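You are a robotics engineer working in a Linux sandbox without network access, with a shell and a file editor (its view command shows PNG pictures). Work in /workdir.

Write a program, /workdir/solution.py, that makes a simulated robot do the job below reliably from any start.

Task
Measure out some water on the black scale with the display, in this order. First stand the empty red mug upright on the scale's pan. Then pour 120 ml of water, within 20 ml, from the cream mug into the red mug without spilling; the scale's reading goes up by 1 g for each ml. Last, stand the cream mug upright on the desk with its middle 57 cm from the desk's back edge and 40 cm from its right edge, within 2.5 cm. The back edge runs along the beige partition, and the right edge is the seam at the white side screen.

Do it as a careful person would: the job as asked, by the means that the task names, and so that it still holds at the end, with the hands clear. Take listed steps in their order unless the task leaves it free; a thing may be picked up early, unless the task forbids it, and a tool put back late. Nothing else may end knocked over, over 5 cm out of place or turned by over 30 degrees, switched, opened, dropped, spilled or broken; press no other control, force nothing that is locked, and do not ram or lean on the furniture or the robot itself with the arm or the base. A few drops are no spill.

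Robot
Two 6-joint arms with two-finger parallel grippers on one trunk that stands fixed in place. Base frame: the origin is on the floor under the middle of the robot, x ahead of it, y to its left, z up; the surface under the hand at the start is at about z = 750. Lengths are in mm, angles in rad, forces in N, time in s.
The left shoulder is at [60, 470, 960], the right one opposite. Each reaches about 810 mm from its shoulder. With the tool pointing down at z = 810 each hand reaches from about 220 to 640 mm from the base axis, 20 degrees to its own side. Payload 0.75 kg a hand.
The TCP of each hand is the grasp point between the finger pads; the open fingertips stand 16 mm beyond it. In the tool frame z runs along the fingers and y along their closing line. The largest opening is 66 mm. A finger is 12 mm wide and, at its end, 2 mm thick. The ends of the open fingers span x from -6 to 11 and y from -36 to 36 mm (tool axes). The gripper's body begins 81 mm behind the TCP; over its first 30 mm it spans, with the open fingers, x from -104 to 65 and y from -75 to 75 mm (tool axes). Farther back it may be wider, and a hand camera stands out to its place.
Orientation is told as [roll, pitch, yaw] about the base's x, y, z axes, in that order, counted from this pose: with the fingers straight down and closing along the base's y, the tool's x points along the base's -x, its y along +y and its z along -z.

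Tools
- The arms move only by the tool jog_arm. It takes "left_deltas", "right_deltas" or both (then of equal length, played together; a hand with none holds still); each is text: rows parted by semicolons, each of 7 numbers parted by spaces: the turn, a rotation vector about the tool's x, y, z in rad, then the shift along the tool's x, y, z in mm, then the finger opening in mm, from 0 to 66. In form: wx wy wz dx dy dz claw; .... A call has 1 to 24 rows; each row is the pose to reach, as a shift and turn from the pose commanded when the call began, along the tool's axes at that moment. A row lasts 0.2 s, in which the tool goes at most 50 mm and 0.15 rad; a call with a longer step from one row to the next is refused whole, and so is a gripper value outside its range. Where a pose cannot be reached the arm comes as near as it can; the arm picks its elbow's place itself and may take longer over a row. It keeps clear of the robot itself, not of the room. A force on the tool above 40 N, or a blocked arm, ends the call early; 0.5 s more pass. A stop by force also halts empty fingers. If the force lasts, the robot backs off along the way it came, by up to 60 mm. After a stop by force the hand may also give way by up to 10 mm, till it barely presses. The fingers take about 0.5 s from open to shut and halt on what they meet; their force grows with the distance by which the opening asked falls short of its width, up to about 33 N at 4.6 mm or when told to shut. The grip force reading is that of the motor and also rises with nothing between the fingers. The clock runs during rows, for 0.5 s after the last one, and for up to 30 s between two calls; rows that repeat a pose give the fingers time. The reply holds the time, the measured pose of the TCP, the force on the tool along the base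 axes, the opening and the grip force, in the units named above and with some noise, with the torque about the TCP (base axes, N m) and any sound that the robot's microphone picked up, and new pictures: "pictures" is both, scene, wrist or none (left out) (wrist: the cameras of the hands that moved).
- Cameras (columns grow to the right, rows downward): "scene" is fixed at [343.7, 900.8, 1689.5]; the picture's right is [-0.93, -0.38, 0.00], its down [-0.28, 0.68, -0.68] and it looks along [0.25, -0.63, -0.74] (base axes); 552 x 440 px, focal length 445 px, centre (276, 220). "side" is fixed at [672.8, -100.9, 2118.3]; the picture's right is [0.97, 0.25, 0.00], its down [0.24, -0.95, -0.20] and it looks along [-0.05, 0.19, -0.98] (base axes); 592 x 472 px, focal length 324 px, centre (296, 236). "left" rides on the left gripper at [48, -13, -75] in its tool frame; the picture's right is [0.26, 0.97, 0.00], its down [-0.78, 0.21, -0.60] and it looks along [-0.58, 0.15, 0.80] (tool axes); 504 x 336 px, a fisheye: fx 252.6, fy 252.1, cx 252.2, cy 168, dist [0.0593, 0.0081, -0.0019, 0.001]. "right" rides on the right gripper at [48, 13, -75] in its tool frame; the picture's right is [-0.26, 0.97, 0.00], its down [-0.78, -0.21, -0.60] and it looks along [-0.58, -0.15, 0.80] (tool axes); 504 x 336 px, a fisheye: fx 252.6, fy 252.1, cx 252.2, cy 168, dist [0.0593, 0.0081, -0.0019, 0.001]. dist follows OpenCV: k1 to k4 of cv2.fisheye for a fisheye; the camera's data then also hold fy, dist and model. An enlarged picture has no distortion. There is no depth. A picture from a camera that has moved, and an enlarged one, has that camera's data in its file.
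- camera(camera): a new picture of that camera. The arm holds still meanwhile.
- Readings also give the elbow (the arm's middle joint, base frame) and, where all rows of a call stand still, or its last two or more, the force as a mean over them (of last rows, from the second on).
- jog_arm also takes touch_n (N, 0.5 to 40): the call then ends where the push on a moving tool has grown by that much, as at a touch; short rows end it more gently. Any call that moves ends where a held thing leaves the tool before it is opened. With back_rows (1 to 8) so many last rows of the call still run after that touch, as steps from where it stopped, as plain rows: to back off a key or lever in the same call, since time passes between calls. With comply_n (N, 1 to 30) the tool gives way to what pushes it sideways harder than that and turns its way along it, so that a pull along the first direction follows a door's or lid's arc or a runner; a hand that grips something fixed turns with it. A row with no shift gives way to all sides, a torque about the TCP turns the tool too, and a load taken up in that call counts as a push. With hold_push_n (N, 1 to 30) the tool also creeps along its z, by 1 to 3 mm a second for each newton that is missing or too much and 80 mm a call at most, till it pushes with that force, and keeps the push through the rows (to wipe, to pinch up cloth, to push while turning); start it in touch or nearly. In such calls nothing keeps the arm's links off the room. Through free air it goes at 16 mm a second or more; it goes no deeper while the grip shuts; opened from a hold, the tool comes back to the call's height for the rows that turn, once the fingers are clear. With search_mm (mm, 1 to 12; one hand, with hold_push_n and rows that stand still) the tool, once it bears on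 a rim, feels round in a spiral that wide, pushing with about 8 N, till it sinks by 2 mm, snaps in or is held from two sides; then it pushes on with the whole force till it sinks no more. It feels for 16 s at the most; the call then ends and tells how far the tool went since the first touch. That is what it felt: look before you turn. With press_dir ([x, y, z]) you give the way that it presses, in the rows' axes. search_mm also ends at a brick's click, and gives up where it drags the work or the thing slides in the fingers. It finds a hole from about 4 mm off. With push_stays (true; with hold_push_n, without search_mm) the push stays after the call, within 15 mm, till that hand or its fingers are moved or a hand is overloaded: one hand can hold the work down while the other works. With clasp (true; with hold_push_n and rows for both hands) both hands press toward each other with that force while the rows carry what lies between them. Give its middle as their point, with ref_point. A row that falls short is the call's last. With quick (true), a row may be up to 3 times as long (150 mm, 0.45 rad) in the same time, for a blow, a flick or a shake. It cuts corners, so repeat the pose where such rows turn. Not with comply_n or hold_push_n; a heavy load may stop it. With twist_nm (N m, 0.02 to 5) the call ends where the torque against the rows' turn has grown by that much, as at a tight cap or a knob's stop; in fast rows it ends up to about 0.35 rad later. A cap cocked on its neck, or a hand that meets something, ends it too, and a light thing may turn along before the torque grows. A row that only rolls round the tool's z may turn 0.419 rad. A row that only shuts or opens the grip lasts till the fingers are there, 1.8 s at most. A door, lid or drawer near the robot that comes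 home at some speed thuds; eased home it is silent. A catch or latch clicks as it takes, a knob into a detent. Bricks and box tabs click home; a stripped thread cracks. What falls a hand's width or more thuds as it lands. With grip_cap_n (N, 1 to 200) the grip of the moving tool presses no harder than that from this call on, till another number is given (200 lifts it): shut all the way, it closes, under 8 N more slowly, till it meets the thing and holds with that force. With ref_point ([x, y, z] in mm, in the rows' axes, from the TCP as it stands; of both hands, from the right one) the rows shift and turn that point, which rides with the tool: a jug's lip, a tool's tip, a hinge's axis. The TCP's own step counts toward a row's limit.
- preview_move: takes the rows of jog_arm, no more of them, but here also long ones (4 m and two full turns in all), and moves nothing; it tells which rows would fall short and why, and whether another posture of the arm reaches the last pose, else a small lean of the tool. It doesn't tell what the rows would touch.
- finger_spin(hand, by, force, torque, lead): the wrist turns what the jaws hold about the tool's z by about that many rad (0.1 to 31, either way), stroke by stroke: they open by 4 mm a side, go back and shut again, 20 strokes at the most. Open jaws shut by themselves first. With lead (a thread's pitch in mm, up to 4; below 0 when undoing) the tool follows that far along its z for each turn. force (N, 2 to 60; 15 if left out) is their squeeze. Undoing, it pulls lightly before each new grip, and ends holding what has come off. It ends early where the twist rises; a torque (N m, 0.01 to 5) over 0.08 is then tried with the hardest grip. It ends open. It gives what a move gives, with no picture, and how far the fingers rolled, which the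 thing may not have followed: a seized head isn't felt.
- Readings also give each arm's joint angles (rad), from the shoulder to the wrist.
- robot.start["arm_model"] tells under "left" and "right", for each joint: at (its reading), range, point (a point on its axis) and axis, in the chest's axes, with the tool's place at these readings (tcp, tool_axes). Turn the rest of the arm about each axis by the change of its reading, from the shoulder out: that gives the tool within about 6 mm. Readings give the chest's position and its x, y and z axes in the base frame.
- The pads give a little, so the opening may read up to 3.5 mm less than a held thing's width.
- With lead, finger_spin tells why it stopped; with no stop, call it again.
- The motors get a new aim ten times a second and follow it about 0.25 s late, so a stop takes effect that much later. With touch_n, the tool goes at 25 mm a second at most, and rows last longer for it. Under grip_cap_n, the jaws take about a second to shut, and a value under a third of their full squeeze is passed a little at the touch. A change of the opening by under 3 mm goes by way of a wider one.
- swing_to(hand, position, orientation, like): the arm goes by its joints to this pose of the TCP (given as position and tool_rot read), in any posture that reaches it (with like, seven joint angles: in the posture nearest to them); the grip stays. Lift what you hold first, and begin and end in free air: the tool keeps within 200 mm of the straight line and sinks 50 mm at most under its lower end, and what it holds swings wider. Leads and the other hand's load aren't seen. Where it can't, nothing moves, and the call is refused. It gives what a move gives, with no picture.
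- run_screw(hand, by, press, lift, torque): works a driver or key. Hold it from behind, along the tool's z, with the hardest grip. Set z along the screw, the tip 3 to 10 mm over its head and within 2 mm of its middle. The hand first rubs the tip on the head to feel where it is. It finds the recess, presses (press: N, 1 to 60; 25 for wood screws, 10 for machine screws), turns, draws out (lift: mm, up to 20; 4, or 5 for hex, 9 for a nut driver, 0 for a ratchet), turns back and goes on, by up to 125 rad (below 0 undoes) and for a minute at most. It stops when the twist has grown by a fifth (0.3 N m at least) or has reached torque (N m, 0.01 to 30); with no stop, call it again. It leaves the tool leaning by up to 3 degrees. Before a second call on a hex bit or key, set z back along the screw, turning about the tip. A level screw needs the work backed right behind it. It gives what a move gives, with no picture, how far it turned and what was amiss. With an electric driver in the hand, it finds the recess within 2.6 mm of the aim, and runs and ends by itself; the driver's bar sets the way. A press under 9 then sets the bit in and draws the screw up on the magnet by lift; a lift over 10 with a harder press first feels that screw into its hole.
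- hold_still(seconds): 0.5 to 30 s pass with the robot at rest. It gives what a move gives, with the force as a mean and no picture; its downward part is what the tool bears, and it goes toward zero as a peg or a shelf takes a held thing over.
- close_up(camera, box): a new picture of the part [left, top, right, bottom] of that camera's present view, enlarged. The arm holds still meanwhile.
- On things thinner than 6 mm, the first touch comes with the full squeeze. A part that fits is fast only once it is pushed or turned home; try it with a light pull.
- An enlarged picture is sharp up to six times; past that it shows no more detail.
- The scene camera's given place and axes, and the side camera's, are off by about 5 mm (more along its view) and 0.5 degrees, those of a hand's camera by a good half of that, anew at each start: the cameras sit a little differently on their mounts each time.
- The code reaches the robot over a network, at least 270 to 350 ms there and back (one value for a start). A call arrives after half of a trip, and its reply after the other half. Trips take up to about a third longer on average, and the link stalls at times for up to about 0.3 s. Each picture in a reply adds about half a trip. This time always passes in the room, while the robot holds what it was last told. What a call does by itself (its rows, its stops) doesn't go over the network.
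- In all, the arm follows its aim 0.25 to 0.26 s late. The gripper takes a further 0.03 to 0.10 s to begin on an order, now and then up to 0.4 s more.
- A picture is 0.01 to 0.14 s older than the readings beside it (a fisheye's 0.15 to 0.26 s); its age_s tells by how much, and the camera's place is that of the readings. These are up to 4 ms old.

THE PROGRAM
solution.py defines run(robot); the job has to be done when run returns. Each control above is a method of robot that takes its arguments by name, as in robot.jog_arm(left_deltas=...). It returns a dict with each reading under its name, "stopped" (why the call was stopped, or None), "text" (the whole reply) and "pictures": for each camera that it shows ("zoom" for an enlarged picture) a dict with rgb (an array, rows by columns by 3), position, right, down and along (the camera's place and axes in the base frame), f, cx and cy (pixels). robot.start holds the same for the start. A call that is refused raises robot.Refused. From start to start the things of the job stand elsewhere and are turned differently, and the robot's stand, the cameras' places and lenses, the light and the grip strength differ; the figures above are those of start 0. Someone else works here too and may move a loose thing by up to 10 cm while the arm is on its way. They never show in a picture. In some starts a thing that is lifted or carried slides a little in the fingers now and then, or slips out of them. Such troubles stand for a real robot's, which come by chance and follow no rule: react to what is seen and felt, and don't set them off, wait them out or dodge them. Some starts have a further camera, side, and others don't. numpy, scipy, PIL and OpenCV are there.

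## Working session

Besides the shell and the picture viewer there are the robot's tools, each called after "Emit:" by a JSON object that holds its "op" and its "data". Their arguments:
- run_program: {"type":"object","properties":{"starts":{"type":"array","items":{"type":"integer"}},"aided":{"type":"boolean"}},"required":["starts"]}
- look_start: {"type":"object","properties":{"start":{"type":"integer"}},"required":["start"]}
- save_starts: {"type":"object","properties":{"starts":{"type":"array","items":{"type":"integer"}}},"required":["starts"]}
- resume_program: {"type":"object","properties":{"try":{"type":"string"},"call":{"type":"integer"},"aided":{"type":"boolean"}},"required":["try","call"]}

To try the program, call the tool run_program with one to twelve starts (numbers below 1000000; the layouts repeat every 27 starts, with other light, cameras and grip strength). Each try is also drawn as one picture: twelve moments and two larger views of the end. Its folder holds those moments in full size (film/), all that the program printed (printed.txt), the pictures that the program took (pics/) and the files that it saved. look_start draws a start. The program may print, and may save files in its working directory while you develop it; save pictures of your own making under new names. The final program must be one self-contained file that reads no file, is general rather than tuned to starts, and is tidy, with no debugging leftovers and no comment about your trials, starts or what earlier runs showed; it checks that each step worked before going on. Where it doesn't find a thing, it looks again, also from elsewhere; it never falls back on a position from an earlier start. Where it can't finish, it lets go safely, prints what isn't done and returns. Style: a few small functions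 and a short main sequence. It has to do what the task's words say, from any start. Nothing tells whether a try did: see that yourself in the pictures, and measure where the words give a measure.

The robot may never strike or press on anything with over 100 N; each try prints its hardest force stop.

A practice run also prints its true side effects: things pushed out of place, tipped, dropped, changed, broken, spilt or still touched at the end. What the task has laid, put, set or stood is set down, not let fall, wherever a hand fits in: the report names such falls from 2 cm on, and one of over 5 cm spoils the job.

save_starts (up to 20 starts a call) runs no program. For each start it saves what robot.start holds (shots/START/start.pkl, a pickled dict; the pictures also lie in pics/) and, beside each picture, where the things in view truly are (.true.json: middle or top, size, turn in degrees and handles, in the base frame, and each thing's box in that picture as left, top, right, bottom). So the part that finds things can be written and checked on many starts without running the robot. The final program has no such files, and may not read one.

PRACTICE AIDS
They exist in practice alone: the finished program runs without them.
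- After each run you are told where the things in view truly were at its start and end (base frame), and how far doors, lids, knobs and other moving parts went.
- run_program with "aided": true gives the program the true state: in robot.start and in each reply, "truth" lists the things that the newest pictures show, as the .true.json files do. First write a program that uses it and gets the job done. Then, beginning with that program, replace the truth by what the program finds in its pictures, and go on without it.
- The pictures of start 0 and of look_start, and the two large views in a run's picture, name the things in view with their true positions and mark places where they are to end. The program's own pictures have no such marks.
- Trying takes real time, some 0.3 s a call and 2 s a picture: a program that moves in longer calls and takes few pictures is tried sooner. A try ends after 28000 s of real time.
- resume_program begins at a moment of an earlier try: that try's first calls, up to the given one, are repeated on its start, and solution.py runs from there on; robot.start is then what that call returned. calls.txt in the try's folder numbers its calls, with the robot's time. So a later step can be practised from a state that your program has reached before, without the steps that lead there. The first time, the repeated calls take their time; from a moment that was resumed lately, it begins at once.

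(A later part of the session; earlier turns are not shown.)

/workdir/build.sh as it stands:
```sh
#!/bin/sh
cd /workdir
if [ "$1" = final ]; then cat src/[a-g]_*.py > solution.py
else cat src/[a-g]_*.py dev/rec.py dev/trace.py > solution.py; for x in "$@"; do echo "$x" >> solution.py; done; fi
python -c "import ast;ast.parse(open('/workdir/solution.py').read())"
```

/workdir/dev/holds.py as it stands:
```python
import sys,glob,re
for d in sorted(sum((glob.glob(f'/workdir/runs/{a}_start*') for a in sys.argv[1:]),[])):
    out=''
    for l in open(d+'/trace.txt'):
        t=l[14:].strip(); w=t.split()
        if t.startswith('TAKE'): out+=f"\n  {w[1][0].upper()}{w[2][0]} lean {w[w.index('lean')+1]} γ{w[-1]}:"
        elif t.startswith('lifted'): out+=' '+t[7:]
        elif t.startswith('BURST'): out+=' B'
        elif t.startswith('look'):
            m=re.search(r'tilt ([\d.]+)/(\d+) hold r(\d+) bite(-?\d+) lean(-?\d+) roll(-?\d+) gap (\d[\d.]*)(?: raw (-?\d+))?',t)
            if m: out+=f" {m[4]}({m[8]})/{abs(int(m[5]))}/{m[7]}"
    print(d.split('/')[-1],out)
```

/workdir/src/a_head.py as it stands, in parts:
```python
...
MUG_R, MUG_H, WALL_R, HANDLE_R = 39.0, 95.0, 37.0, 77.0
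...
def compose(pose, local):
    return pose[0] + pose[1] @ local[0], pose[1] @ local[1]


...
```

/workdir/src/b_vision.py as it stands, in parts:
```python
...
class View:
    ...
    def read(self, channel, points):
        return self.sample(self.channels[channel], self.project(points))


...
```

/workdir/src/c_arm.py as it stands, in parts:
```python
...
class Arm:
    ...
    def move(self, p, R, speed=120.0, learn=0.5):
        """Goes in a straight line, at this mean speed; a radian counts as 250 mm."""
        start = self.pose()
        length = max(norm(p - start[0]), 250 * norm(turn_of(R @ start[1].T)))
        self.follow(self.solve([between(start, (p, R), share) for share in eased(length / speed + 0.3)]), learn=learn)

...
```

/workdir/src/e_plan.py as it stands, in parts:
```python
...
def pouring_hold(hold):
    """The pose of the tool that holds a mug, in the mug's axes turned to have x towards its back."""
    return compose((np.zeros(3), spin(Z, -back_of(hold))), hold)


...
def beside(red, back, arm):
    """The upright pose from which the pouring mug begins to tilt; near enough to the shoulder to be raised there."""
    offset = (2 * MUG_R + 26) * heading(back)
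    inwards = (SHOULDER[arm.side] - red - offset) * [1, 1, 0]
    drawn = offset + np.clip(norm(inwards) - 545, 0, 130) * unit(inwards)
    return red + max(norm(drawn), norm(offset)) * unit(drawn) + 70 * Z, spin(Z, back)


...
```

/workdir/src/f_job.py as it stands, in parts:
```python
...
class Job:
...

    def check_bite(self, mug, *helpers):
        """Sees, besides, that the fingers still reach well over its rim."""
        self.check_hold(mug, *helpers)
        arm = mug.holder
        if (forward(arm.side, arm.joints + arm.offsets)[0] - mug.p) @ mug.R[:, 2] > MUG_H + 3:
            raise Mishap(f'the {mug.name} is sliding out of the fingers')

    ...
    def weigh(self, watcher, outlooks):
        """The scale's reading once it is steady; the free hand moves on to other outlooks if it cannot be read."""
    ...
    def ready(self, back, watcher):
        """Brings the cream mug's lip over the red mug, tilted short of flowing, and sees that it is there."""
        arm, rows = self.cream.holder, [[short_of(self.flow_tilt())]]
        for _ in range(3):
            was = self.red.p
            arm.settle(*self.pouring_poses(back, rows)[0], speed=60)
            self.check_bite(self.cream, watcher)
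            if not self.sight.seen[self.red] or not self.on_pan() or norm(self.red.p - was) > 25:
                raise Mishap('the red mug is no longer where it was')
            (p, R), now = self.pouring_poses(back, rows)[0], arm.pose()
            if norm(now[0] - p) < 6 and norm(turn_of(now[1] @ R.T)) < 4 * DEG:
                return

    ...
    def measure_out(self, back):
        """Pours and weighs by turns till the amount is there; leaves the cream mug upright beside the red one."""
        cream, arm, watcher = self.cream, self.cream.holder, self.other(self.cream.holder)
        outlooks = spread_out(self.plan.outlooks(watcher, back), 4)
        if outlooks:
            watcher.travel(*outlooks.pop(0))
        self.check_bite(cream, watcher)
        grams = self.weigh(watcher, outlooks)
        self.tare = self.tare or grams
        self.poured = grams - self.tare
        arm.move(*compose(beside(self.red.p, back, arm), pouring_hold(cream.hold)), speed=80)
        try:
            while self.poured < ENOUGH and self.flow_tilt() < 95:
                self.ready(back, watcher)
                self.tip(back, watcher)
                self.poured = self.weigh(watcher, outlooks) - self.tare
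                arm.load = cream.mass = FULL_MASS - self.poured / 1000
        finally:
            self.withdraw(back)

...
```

Emit:
{"op": "run_program", "data": {"starts": [12,7,3,8,10,13,15,17], "aided": true}}

```text
start 12: the program ran to its end; ended at 310 s after 183 calls; force stops 0; side effects: none; picture: runs/029_start12/film.png
truly, at the start (base frame, mm): mug middle [310.0, 188.0, 797.0], turned 78.0 degrees; post scale pan top [547.0, 320.0, 768.0], turned -90.0 degrees; mug middle [484.0, -30.0, 797.0], turned -90.0 degrees; spare desk top [610.0, 360.0, 750.0], turned -90.0 degrees; usb stick middle [340.0, -20.0, 754.0], turned -50.0 degrees; eraser middle [559.0, -40.0, 756.0], turned -90.0 degrees; post scale tare button middle [443.0, 265.0, 769.0], slid to -0.0 (shut 0.0, open 2.0)
truly, at the end (base frame, mm): mug middle [552.0, 336.0, 815.0], turned 79.0 degrees; post scale pan top [547.0, 320.0, 768.0], turned -90.0 degrees; mug middle [438.0, 146.0, 797.0], turned -41.0 degrees; spare desk top [610.0, 360.0, 750.0], turned -90.0 degrees; microfibre cloth middle [401.0, 679.0, 753.0], its own corners [[224.0, 833.0, 743.0], [248.0, 511.0, 754.0], [570.0, 531.0, 753.0], [544.0, 853.0, 755.0]], 100% lying open; post scale tare button middle [443.0, 265.0, 769.0], slid to -0.0 (shut 0.0, open 2.0)
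truly, parts that move: post scale tare button slides from 0 (shut) to 2 (open) mm: -0 at the start, -0 to -0 on the way, -0 at the end
The scale shows 128 ml in the red mug.

start 7: the program ran to its end; ended at 288 s after 167 calls; force stops 0; side effects: none; picture: runs/029_start7/film.png
truly, at the start (base frame, mm): mug middle [344.0, 138.0, 797.0], turned -143.0 degrees; post scale pan top [367.0, 320.0, 768.0], turned -90.0 degrees; mug middle [482.0, 38.0, 797.0], turned -90.0 degrees; spare desk top [510.0, 360.0, 750.0], turned -90.0 degrees; usb stick middle [240.0, -20.0, 754.0], turned -50.0 degrees; eraser middle [379.0, -40.0, 756.0], turned -90.0 degrees; post scale middle [349.0, 320.0, 759.0], turned -90.0 degrees; post scale tare button middle [263.0, 265.0, 769.0], slid to -0.0 (shut 0.0, open 2.0); lid middle [500.0, 760.0, 960.0], turned -90.0 degrees; water bottle middle [500.0, 760.0, 856.0], turned -90.0 degrees
truly, at the end (base frame, mm): mug middle [351.0, 324.0, 815.0], turned 171.0 degrees; post scale pan top [367.0, 320.0, 768.0], turned -90.0 degrees; mug middle [329.0, 143.0, 797.0], turned -106.0 degrees; spare desk top [510.0, 360.0, 750.0], turned -90.0 degrees; post scale middle [349.0, 320.0, 759.0], turned -90.0 degrees; post scale tare button middle [263.0, 265.0, 769.0], slid to -0.0 (shut 0.0, open 2.0); microfibre cloth middle [301.0, 679.0, 753.0], its own corners [[124.0, 833.0, 743.0], [148.0, 511.0, 754.0], [470.0, 531.0, 753.0], [444.0, 853.0, 755.0]], 100% lying open; lid middle [500.0, 760.0, 960.0], turned -90.0 degrees
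truly, parts that move: post scale tare button slides from 0 (shut) to 2 (open) mm: -0 at the start, -0 to -0 on the way, -0 at the end
The scale shows 112 ml in the red mug.

start 3: the program ran to its end; ended at 466 s after 266 calls; force stops 0; side effects: none; picture: runs/029_start3/film.png
truly, at the start (base frame, mm): mug middle [224.0, 181.0, 797.0], turned -139.0 degrees; post scale pan top [429.0, 370.0, 768.0], turned -90.0 degrees; mug middle [334.0, 101.0, 797.0], turned -90.0 degrees; spare desk top [510.0, 410.0, 750.0], turned -90.0 degrees; post scale tare button middle [325.0, 315.0, 769.0], slid to -0.0 (shut 0.0, open 2.0); post scale middle [411.0, 370.0, 759.0], turned -90.0 degrees; front right aerial middle [620.0, -547.0, 820.0], turned to -16.2 degrees (shut 0.0, open -75.0); network plug middle [626.0, -471.0, 779.0], turned -99.0 degrees; sticky note middle [690.0, -434.0, 814.0], turned -88.0 degrees; router power plug middle [648.0, -377.0, 777.0], turned -99.0 degrees; lid middle [500.0, 810.0, 960.0], turned -90.0 degrees; right aerial middle [708.0, -588.0, 824.0], turned to -5.1 degrees (shut 0.0, open -75.0); front left aerial middle [682.0, -296.0, 799.0], turned to 63.7 degrees (shut 0.0, open 75.0)
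truly, at the end (base frame, mm): mug middle [413.0, 368.0, 815.0], turned -174.0 degrees; post scale pan top [429.0, 370.0, 768.0], turned -90.0 degrees; mug middle [334.0, 195.0, 797.0], turned -75.0 degrees; spare desk top [510.0, 410.0, 750.0], turned -90.0 degrees; post scale tare button middle [325.0, 315.0, 769.0], slid to -0.0 (shut 0.0, open 2.0); post scale middle [411.0, 370.0, 759.0], turned -90.0 degrees; microfibre cloth middle [301.0, 729.0, 753.0], its own corners [[123.0, 883.0, 743.0], [148.0, 561.0, 754.0], [470.0, 581.0, 753.0], [444.0, 903.0, 755.0]], 100% lying open; lid middle [500.0, 810.0, 960.0], turned -90.0 degrees
truly, parts that move: post scale tare button slides from 0 (shut) to 2 (open) mm: -0 at the start, -0 to -0 on the way, -0 at the end; front right aerial turns from 0 (shut) to -75 (open) degrees: -16.2 at the start, -16.2 to -16.2 on the way, -16.2 at the end; right aerial turns from 0 (shut) to -75 (open) degrees: -5.1 at the start, -5.1 to -5.1 on the way, -5.1 at the end; front left aerial turns from 0 (shut) to 75 (open) degrees: 63.7 at the start, 63.7 to 63.7 on the way, 63.7 at the end
Trying again, since the display cannot be read.
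Trying again, since the cream mug is sliding out of the fingers.
The scale shows 124 ml in the red mug.

start 8: the program ran to its end; ended at 298 s after 173 calls; force stops 0; side effects: none; picture: runs/029_start8/film.png
truly, at the start (base frame, mm): mug middle [268.0, 150.0, 797.0], turned 103.0 degrees; post scale pan top [372.0, 320.0, 768.0], turned -90.0 degrees; mug middle [451.0, 67.0, 797.0], turned -90.0 degrees; spare desk top [560.0, 360.0, 750.0], turned -90.0 degrees; usb stick middle [290.0, -20.0, 754.0], turned -50.0 degrees; eraser middle [384.0, -40.0, 756.0], turned -90.0 degrees; post scale middle [354.0, 320.0, 759.0], turned -90.0 degrees; lid middle [550.0, 760.0, 960.0], turned -90.0 degrees; post scale tare button middle [268.0, 265.0, 769.0], slid to -0.0 (shut 0.0, open 2.0); microfibre cloth middle [351.0, 679.0, 753.0], its own corners [[174.0, 833.0, 743.0], [198.0, 511.0, 754.0], [520.0, 531.0, 753.0], [494.0, 853.0, 755.0]], 100% lying open; water bottle middle [550.0, 760.0, 856.0], turned -90.0 degrees
truly, at the end (base frame, mm): mug middle [363.0, 334.0, 815.0], turned 125.0 degrees; post scale pan top [372.0, 320.0, 768.0], turned -90.0 degrees; mug middle [385.0, 146.0, 797.0], turned -56.0 degrees; spare desk top [560.0, 360.0, 750.0], turned -90.0 degrees; post scale middle [354.0, 320.0, 759.0], turned -90.0 degrees; post scale tare button middle [268.0, 265.0, 769.0], slid to -0.0 (shut 0.0, open 2.0); microfibre cloth middle [351.0, 679.0, 753.0], its own corners [[174.0, 833.0, 743.0], [198.0, 511.0, 754.0], [520.0, 531.0, 753.0], [494.0, 853.0, 755.0]], 100% lying open; lid middle [550.0, 760.0, 960.0], turned -90.0 degrees
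truly, parts that move: post scale tare button slides from 0 (shut) to 2 (open) mm: -0 at the start, -0 to -0 on the way, -0 at the end
The scale shows 123 ml in the red mug.

start 10: the program ran to its end; ended at 289 s after 168 calls; force stops 0; side effects: none; picture: runs/029_start10/film.png
truly, at the start (base frame, mm): mug middle [284.0, 124.0, 797.0], turned 114.0 degrees; post scale pan top [451.0, 320.0, 768.0], turned -90.0 degrees; mug middle [472.0, 69.0, 797.0], turned -90.0 degrees; spare desk top [510.0, 360.0, 750.0], turned -90.0 degrees; usb stick middle [240.0, -20.0, 754.0], turned -50.0 degrees; eraser middle [463.0, -40.0, 756.0], turned -90.0 degrees; post scale tare button middle [347.0, 265.0, 769.0], slid to -0.0 (shut 0.0, open 2.0); post scale middle [433.0, 320.0, 759.0], turned -90.0 degrees; lid middle [500.0, 760.0, 960.0], turned -90.0 degrees
truly, at the end (base frame, mm): mug middle [440.0, 333.0, 815.0], turned 131.0 degrees; post scale pan top [451.0, 320.0, 768.0], turned -90.0 degrees; mug middle [336.0, 145.0, 797.0], turned -66.0 degrees; spare desk top [510.0, 360.0, 750.0], turned -90.0 degrees; post scale tare button middle [347.0, 265.0, 769.0], slid to -0.0 (shut 0.0, open 2.0); lid middle [500.0, 760.0, 960.0], turned -90.0 degrees; microfibre cloth middle [301.0, 679.0, 753.0], its own corners [[123.0, 833.0, 743.0], [148.0, 511.0, 754.0], [470.0, 531.0, 753.0], [444.0, 853.0, 755.0]], 100% lying open; post scale middle [433.0, 320.0, 759.0], turned -90.0 degrees
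truly, parts that move: post scale tare button slides from 0 (shut) to 2 (open) mm: -0 at the start, -0 to -0 on the way, -0 at the end
The scale shows 125 ml in the red mug.

start 13: the program ran to its end; ended at 284 s after 168 calls; force stops 0; side effects: none; picture: runs/029_start13/film.png
truly, at the start (base frame, mm): mug middle [288.0, 122.0, 797.0], turned -93.0 degrees; post scale pan top [395.0, 320.0, 768.0], turned -90.0 degrees; mug middle [484.0, 94.0, 797.0], turned -90.0 degrees; spare desk top [560.0, 360.0, 750.0], turned -90.0 degrees; usb stick middle [290.0, -20.0, 754.0], turned -50.0 degrees; eraser middle [407.0, -40.0, 756.0], turned -90.0 degrees; post scale middle [377.0, 320.0, 759.0], turned -90.0 degrees; post scale tare button middle [291.0, 265.0, 769.0], slid to -0.0 (shut 0.0, open 2.0)
truly, at the end (base frame, mm): mug middle [415.0, 325.0, 815.0], turned 15.0 degrees; post scale pan top [395.0, 320.0, 768.0], turned -90.0 degrees; mug middle [388.0, 144.0, 797.0], turned -55.0 degrees; spare desk top [560.0, 360.0, 750.0], turned -90.0 degrees; post scale tare button middle [291.0, 265.0, 769.0], slid to -0.0 (shut 0.0, open 2.0); post scale middle [377.0, 320.0, 759.0], turned -90.0 degrees; microfibre cloth middle [351.0, 679.0, 753.0], its own corners [[173.0, 833.0, 743.0], [198.0, 511.0, 754.0], [520.0, 531.0, 753.0], [494.0, 853.0, 755.0]], 100% lying open; lid middle [550.0, 760.0, 960.0], turned -90.0 degrees
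truly, parts that move: post scale tare button slides from 0 (shut) to 2 (open) mm: -0 at the start, -0 to -0 on the way, -0 at the end
The scale shows 128 ml in the red mug.

start 15: the program ran to its end; ended at 307 s after 175 calls; force stops 0; side effects: none; picture: runs/029_start15/film.png
truly, at the start (base frame, mm): mug middle [240.0, 142.0, 797.0], turned -31.0 degrees; post scale pan top [357.0, 370.0, 768.0], turned -90.0 degrees; mug middle [504.0, 97.0, 797.0], turned -90.0 degrees; spare desk top [510.0, 410.0, 750.0], turned -90.0 degrees; front right aerial middle [620.0, -547.0, 820.0], turned to -16.2 degrees (shut 0.0, open -75.0); network plug middle [626.0, -471.0, 779.0], turned -99.0 degrees; sticky note middle [690.0, -434.0, 814.0], turned -88.0 degrees; router power plug middle [648.0, -377.0, 777.0], turned -99.0 degrees; right aerial middle [708.0, -588.0, 824.0], turned to -5.1 degrees (shut 0.0, open -75.0); front left aerial middle [682.0, -296.0, 799.0], turned to 63.7 degrees (shut 0.0, open 75.0); post scale tare button middle [253.0, 315.0, 769.0], slid to -0.0 (shut 0.0, open 2.0); post scale middle [339.0, 370.0, 759.0], turned -90.0 degrees; left aerial middle [753.0, -364.0, 835.0], turned to -11.8 degrees (shut 0.0, open -75.0); wireless router middle [742.0, -464.0, 782.0], turned -99.0 degrees; adapter lead plug middle [711.0, -627.0, 763.0], turned -149.0 degrees
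truly, at the end (base frame, mm): mug middle [374.0, 381.0, 815.0], turned 30.0 degrees; post scale pan top [357.0, 370.0, 768.0], turned -90.0 degrees; mug middle [331.0, 194.0, 797.0], turned -106.0 degrees; spare desk top [510.0, 410.0, 750.0], turned -90.0 degrees; post scale middle [339.0, 370.0, 759.0], turned -90.0 degrees; post scale tare button middle [253.0, 315.0, 769.0], slid to -0.0 (shut 0.0, open 2.0); microfibre cloth middle [301.0, 729.0, 753.0], its own corners [[123.0, 883.0, 743.0], [148.0, 561.0, 754.0], [470.0, 581.0, 753.0], [444.0, 903.0, 755.0]], 100% lying open; lid middle [500.0, 810.0, 960.0], turned -90.0 degrees
truly, parts that move: front right aerial turns from 0 (shut) to -75 (open) degrees: -16.2 at the start, -16.2 to -16.2 on the way, -16.2 at the end; right aerial turns from 0 (shut) to -75 (open) degrees: -5.1 at the start, -5.1 to -5.1 on the way, -5.1 at the end; front left aerial turns from 0 (shut) to 75 (open) degrees: 63.7 at the start, 63.7 to 63.7 on the way, 63.7 at the end; post scale tare button slides from 0 (shut) to 2 (open) mm: -0 at the start, -0 to -0 on the way, -0 at the end; left aerial turns from 0 (shut) to -75 (open) degrees: -11.8 at the start, -11.8 to -11.8 on the way, -11.8 at the end
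The scale shows 128 ml in the red mug.

start 17: the program ran to its end; ended at 277 s after 166 calls; force stops 0; side effects: none; picture: runs/029_start17/film.png
truly, at the start (base frame, mm): mug middle [234.0, 147.0, 797.0], turned 0.0 degrees; post scale pan top [364.0, 320.0, 768.0], turned -90.0 degrees; mug middle [471.0, 47.0, 797.0], turned -90.0 degrees; spare desk top [510.0, 360.0, 750.0], turned -90.0 degrees; post scale middle [346.0, 320.0, 759.0], turned -90.0 degrees; post scale tare button middle [260.0, 265.0, 769.0], slid to -0.0 (shut 0.0, open 2.0); front right aerial middle [620.0, -597.0, 820.0], turned to -16.2 degrees (shut 0.0, open -75.0); network plug middle [626.0, -521.0, 779.0], turned -99.0 degrees; sticky note middle [690.0, -484.0, 814.0], turned -88.0 degrees; router power plug middle [648.0, -427.0, 777.0], turned -99.0 degrees
truly, at the end (base frame, mm): mug middle [382.0, 327.0, 815.0], turned 21.0 degrees; post scale pan top [364.0, 320.0, 768.0], turned -90.0 degrees; mug middle [335.0, 144.0, 797.0], turned -43.0 degrees; spare desk top [510.0, 360.0, 750.0], turned -90.0 degrees; post scale middle [346.0, 320.0, 759.0], turned -90.0 degrees; post scale tare button middle [260.0, 265.0, 769.0], slid to -0.0 (shut 0.0, open 2.0); microfibre cloth middle [301.0, 679.0, 753.0], its own corners [[123.0, 833.0, 743.0], [148.0, 511.0, 754.0], [470.0, 531.0, 753.0], [444.0, 853.0, 755.0]], 100% lying open; lid middle [500.0, 760.0, 960.0], turned -90.0 degrees
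truly, parts that move: post scale tare button slides from 0 (shut) to 2 (open) mm: -0 at the start, -0 to -0 on the way, -0 at the end; front right aerial turns from 0 (shut) to -75 (open) degrees: -16.2 at the start, -16.2 to -16.2 on the way, -16.2 at the end; front left aerial turns from 0 (shut) to 75 (open) degrees: 63.7 at the start, 63.7 to 63.7 on the way, 63.7 at the end
The scale shows 127 ml in the red mug.
```

```bash
cd /workdir/dev; python sum.py 029; python holds.py 029; cut -c1-260 ../runs/029_start3/trace.txt | sed -n '/TAKE cream/,$p' | head -70
```

```text
029_start3 seam16.8 Rl0 Cl0 [130 !!! Mishap the display cannot be read Cl0 [161 !!! Mishap the cream mug is sliding out of the fingers Cl0 300 B67.0/66.7 407 B68.9/68.8 424 t=  466] goal [2. 4.] (bbox 6, axis 13)
029_start7 seam12.4 Rl0 Cl30 300 B67.0/66.4 406 B68.8/64.9 412 t=  288] goal [2. 2.] (bbox 7, axis 12)
029_start8 seam7.5 Rl0 Cl15 300 B67.0/67.0 400 B70.4/70.4 423 t=  297] goal [-0.  4.] (bbox 6, axis 13)
029_start10 seam12.2 Rl0 Cl15 300 B67.0/67.2 405 B69.8/69.9 425 t=  289] goal [2. 4.] (bbox 8, axis 12)
029_start12 seam9.3 Rl0 Cl38 300 B67.0/67.2 407 B69.4/70.1 428 t=  310] goal [1. 2.] (bbox 9, axis 11)
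029_start13 seam10.3 Rl0 Cl15 300 B67.0/67.2 405 B69.7/69.8 428 t=  283] goal [3. 2.] (bbox 10, axis 10)
029_start15 seam11.0 Rl0 Cl15 300 B67.0/67.8 402 B70.9/70.8 428 t=  307] goal [4. 3.] (bbox 6, axis 14)
029_start17 seam10.2 Rl0 Cl15 300 B67.0/66.1 406 B68.6/68.5 427 t=  277] goal [-2.  0.] (bbox 8, axis 11)
029_start10 
  Rl lean 0 γ106: [ 0.2 -0.5 36.3] M 0.91 21(21)/0/5.1 12(12)/3/4.7
  Cl lean 15 γ-61: [-0.8  1.7 33.9] M 1.24 20(20)/14/4.7 19(19)/12/4.3 19(16)/11/4.3 B 19(17)/11/4.3 18(16)/11/4.3 B 19(17)/11/4.3 14(13)/9/3.5
029_start12 
  Rl lean 0 γ146: [-1.1  0.6 35.8] M 0.8 22(20)/1/3.9 22(21)/0/3.9
  Cl lean 38 γ-57: [-24.3  30.5  29.1] M 1.26 16(18)/31/7.6 14(15)/26/6.9 14(13)/25/6.6 14(13)/25/6.6 B 15(13)/25/6.6 16(14)/23/6.6 15(13)/24/6.6 B 15(14)/24/6.6 14(15)/25/6.6
029_start13 
  Rl lean 0 γ84: [-0.5  0.5 34.4] M 0.87 22(22)/0/4.6 21(22)/0/4.6
  Cl lean 15 γ-61: [-0.5  0.3 33. ] M 1.21 19(19)/14/4.0 20(19)/14/4.0 19(17)/13/4.0 B 19(17)/13/4.0 19(17)/12/4.0 B 18(17)/13/4.0 19(19)/14/4.0
029_start15 
  Rl lean 0 γ-124: [-0.3  1.5 34.3] M 0.87 22(21)/0/4.0 21(22)/0/4.0
  Cl lean 15 γ-61: [-1.3 -0.8 31.4] M 1.24 20(18)/14/4.2 19(18)/13/4.2 19(19)/14/4.2 B 19(21)/13/4.0 20(21)/13/4.0 B 21(22)/13/4.0 20(20)/14/4.0
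029_start17 
  Rl lean 0 γ59: [ 0.4 -0.6 35.6] M 0.68 24(22)/0/3.8 23(22)/0/3.8
  Cl lean 15 γ-71: [-0.1 -0.8 34.2] M 1.26 21(20)/14/5.7 20(18)/14/5.7 21(21)/14/5.7 B 21(22)/14/5.7 22(22)/14/5.7 B 22(22)/14/5.7 21(19)/11/5.1
029_start3 
  Rl lean 0 γ-146: [-0.6  1.1 35.4] M 0.59 20(20)/1/4.6 20(22)/1/4.6
  Cl lean 0 γ-59: [-1.4  0.6 35.2] M 1.03 19(19)/0/4.6 -4(-1)/2/4.0
  Cl lean 0 γ-64: [-1.1  1.  33.4] M 1.0 -8(-9)/1/3.8
  Cl lean 0 γ-64: [-0.9  0.8 36.3] M 0.99 18(19)/0/3.8 17(20)/2/3.8 16(15)/3/3.8 B 15(13)/3/3.6 15(13)/3/3.6 B 14(13)/3/3.6 9(7)/5/3.6
029_start7 
  Rl lean 0 γ-146: [ 0.1  0.4 35.9] M 0.86 23(22)/0/4.3 23(22)/0/3.6
  Cl lean 30 γ-69: [ 0.7  1.2 33.8] M 1.24 20(22)/28/7.8 20(21)/28/7.8 20(21)/24/7.1 B 21(21)/24/6.9 21(21)/23/6.9 B 21(21)/22/6.3 20(20)/21/6.0
029_start8 
  Rl lean 0 γ116: [-0.2  0.2 35.5] M 0.83 20(20)/0/3.5 20(20)/0/3.5
  Cl lean 15 γ-61: [-0.5  0.3 32.2] M 1.2 20(20)/14/4.0 19(20)/14/4.0 18(17)/13/4.0 18(17)/13/4.0 B 18(17)/13/4.0 18(17)/13/4.0 B 18(18)/13/4.0 18(18)/13/4.0
[ 82 t=  142] TAKE cream left [308.2 101.7 823.1] lean 0 facing -65 grip-handle -59
[ 83 t=  145] settle left [308.2 101.7 865.1] [-0.5 -0.8 -0. ] [-0.2 -0.  -0.3] elbow 1.65 M 0.79
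[ 86 t=  152] lifted [-1.4  0.6 35.2] M 1.03
[ 90 t=  155] look sc si le | scale si [ 7  4 -1]| red mug sisc [6 3 0] h4| cream mug scsile [8 2 0] h5 tilt 1.3/2 hold r39 bite19 lean-0 roll-0 gap 4.6 raw 19 | play l [-0.7 -0.2  0.1  0.5  1.   0.2]
[ 90 t=  155] route [[342, 121, 787], [473, 277, 787], [473, 277, 787]]
[100 t=  175] look sc si le ri | scale siri [ 7  3 -1]| red mug lescsiri [6 3 0] h4| cream mug riscle [7 3 2] h1 tilt 3.2/4 hold r39 bite-4 lean2 roll-1 gap 4.0 raw -1 | play l [ 0.4 -0.1 -0.4  0.1 -0.3  0.1] | play r [-0.  -0.  -0.  -0.1 -0.1  0. ]
[103 t=  179] display right (569, np.float32(0.9295151))
[106 t=  183] display right (539, np.float32(0.928167))
[109 t=  187] display right (515, np.float32(0.9305836))
[112 t=  191] display right (495, np.float32(0.93087184))
[115 t=  194] display right (482, np.float32(0.93787766))
[118 t=  198] display right (471, np.float32(0.9479109))
[121 t=  202] display right (460, np.float32(0.9426144))
[124 t=  206] display right (452, np.float32(0.9394699))
[127 t=  210] display right (447, np.float32(0.9389083))
[130 t=  213] display right (443, np.float32(0.93815106))
[130 t=  213] !!! Mishap the display cannot be read
[133 t=  222] route [[477, 257, 787], [340, 121, 787], [340, 121, 770]]
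[137 t=  234] SET cream mug [340.  121.  750.1] handle -90
[138 t=  236] settle left [304.7 103.9 861.5] [ 0.8 -0.   0.7] [ 0.1 -0.   0.1] elbow 1.71 M 1.01
[147 t=  254] look sc si | scale scsi [ 7  4 -1]| red mug scsi [6 3 0] h4| cream mug scsi [6 2 1] h1
[153 t=  266] look sc si le | scale si [ 7  4 -1]| red mug scsi [6 3 0] h4| cream mug siscle [6 1 1] h1 | play l [-0.1  0.   0.1 -0.5  0.3  0. ]
[153 t=  266] TAKE cream left [308.4 114.8 823.2] lean 0 facing -70 grip-handle -64
[154 t=  270] settle left [308.4 114.8 865.2] [ 0.7 -0.8  0.9] [-0.1 -0.1  0.1] elbow 1.7 M 0.76
[157 t=  277] lifted [-1.1  1.  33.4] M 1.0
[161 t=  279] look sc si le | scale si [ 7  4 -1]| red mug scsi [6 3 0] h4| cream mug scsile [ 8  2 -3] h5 tilt 2.3/3 hold r39 bite-8 lean1 roll-1 gap 3.8 raw -9 | play l [-0.2  0.2 -0.1 -0.3  0.9 -0.2]
[161 t=  279] !!! Mishap the cream mug is sliding out of the fingers
[162 t=  282] SET cream mug [340.1 132.5 750. ] handle -90
[163 t=  284] settle left [303.3 118.7 864.7] [-0.8 -0.7 -1.3] [ 0.   0.1 -0.2] elbow 1.75 M 0.98
[172 t=  303] look sc si | scale scsi [ 7  4 -1]| red mug scsi [6 3 0] h4| cream mug sisc [6 2 0] h1
[178 t=  315] look sc si le | scale si [ 7  4 -1]| red mug sisc [6 3 0] h4| cream mug scsile [6 1 0] h1 | play l [-0.1  0.   0.1 -0.4  0.3  0. ]
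[178 t=  315] TAKE cream left [306.3 117.7 823. ] lean 0 facing -75 grip-handle -64
[179 t=  318] settle left [306.3 117.7 865. ] [ 0.4 -0.5 -0.4] [-0.1 -0.1  0.1] elbow 1.72 M 0.76
[182 t=  325] lifted [-0.9  0.8 36.3] M 0.99
[186 t=  328] look sc si le | scale si [ 7  4 -1]| red mug scsi [6 3 0] h4| cream mug siscle [ 9  2 -1] h6 tilt 1.4/1 hold r40 bite18 lean0 roll-0 gap 3.8 raw 19 | play l [-0.5 -0.1 -0.   0.5  1.1  0.1]
[186 t=  328] route [[342, 131, 787], [473, 277, 787], [473, 277, 787]]
[196 t=  349] look sc si le ri | scale siri [ 7  4 -1]| red mug lescsiri [6 4 0] h4| cream mug scrile [7 6 1] h5 tilt 1.9/3 hold r38 bite17 lean2 roll-1 gap 3.8 raw 20 | play l [ 0.5 -0.1 -0.5  0.1 -0.3  0.3] | play r [-0. -0. -0. -0. -0.  0.]
[199 t=  354] display right (300, np.float32(0.9343781))
[202 t=  357] display right (300, np.float32(0.93447506))
[202 t=  357] WEIGH 300
[205 t=  366] settle left [461.7 305.5 964.1] [2.3 0.6 1.5] [ 0.2 -0.2  0.1] elbow 1.92 M 0.85
[211 t=  371] look sc si le ri | scale scsiri [ 7  4 -1]| red mug scri [7 4 1] h4| cream mug risclesi [7 6 0] h5 tilt 33.2/34 hold r38 bite16 lean3 roll0 gap 3.8 raw 15 | play l [ 0.3  0.3 -0.4  0.6 -0.2 -0.3] | play r [-0.  -0.  -0.  -0.  -0.1  0. ]
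[211 t=  371] BURST 48.0 67.0
[218 t=  382] look sc si le ri | scale scrisi [ 7  4 -1]| red mug lescri [6 3 1] h4| cream mug rilescsi [ 7  6 -1] h4 tilt 46.2/48 hold r38 bite15 lean3 roll0 gap 3.6 raw 13 | play l [ 0.2  0.4 -0.5  0.1  0.3  0. ] | play r [-0.   0.  -0.  -0.1 -0.1 -0. ]
[218 t=  382] reached 66.7
[221 t=  387] display right (407, np.float32(0.9387501))
[224 t=  391] display right (407, np.float32(0.93820846))
[224 t=  391] WEIGH 407
[225 t=  393] settle left [458.  313.9 959.5] [-1.1 -0.3 -1.5] [ 0.2  0.2 -0.1] elbow 2.08 M 0.76
[231 t=  398] look sc si le ri | scale scrisi [ 7  4 -1]| red mug lescri [6 3 1] h4| cream mug sclesiri [ 7  5 -1] h4 tilt 46.5/48 hold r37 bite15 lean3 roll0 gap 3.6 raw 13 | play l [ 0.2  0.3 -0.3  0.   0.2  0.1] | play r [ 0.   0.  -0.  -0.1 -0.1 -0. ]
[231 t=  398] BURST 66.7 68.9
[238 t=  408] look sc si le ri | scale scrisi [ 7  4 -1]| red mug scri [7 4 0] h4| cream mug lesiscri [7 5 0] h4 tilt 48.7/50 hold r38 bite14 lean3 roll0 gap 3.6 raw 13 | play l [ 0.1  0.2 -0.2  0.4  0.1 -0.2] | play r [-0.  -0.  -0.  -0.  -0.1 -0. ]
[238 t=  408] reached 68.8
[241 t=  413] display right (424, np.float32(0.92868906))
[244 t=  417] display right (424, np.float32(0.93167174))
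[244 t=  417] WEIGH 424
[248 t=  431] route [[474, 274, 787], [335, 215, 787], [335, 215, 787]]
[254 t=  441] look sc si le | scale si [ 7  4 -1]| red mug scsi [6 3 1] h4| cream mug siscle [ 8  2 -2] h5 tilt 3.1/4 hold r39 bite9 lean5 roll-1 gap 3.6 raw 7 | play l [-0.2  0.2  0.1 -0.2  0.6  0. ]
[254 t=  441] SET cream mug [335.1 215.2 749.7] handle -70
[255 t=  445] settle left [305.2 190.9 848. ] [-0.2  0.8 -0.2] [0.1 0.1 0.1] elbow 2.07 M 0.77
[264 t=  458] look sc si le | scale scsi [ 7  4 -1]| red mug scsi [6 3 1] h4| cream mug sclesi [7 2 0] h0 | play l [-0.1  0.   0.1 -0.2  0.3  0. ]
[266 t=  466] END poured 124 mark [338.4 206.2 749.7]
```

```bash
cd /workdir; python - <<'E'
p='src/f_job.py'; s=open(p).read()
s=s.replace('''    def check_bite(self, mug, *helpers):
        """Sees, besides, that the fingers still reach well over its rim."""''','''    def check_bite(self, mug, *helpers, least=5):
        """Sees, besides, that the TCP is still at least this far below its rim."""''')
s=s.replace("@ mug.R[:, 2] > MUG_H + 3:","@ mug.R[:, 2] > MUG_H - least:")
s=s.replace('''            self.check_bite(self.cream, watcher)
            if not self.sight.seen[self.red]''','''            self.check_bite(self.cream, watcher, least=-2)
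            if not self.sight.seen[self.red]''')
s=s.replace('''        grams = self.weigh(watcher, outlooks)
        self.tare = self.tare or grams
        self.poured = grams - self.tare
        arm.move(*compose(beside(self.red.p, back, arm), pouring_hold(cream.hold)), speed=80)
        try:
''','''        arm.move(*compose(beside(self.red.p, back, arm), pouring_hold(cream.hold)), speed=80)
        try:
            grams = self.weigh(watcher, outlooks)
            self.tare = self.tare or grams
            self.poured = grams - self.tare
''')
open(p,'w').write(s)
E
./build.sh
```

```text
(no output)
```

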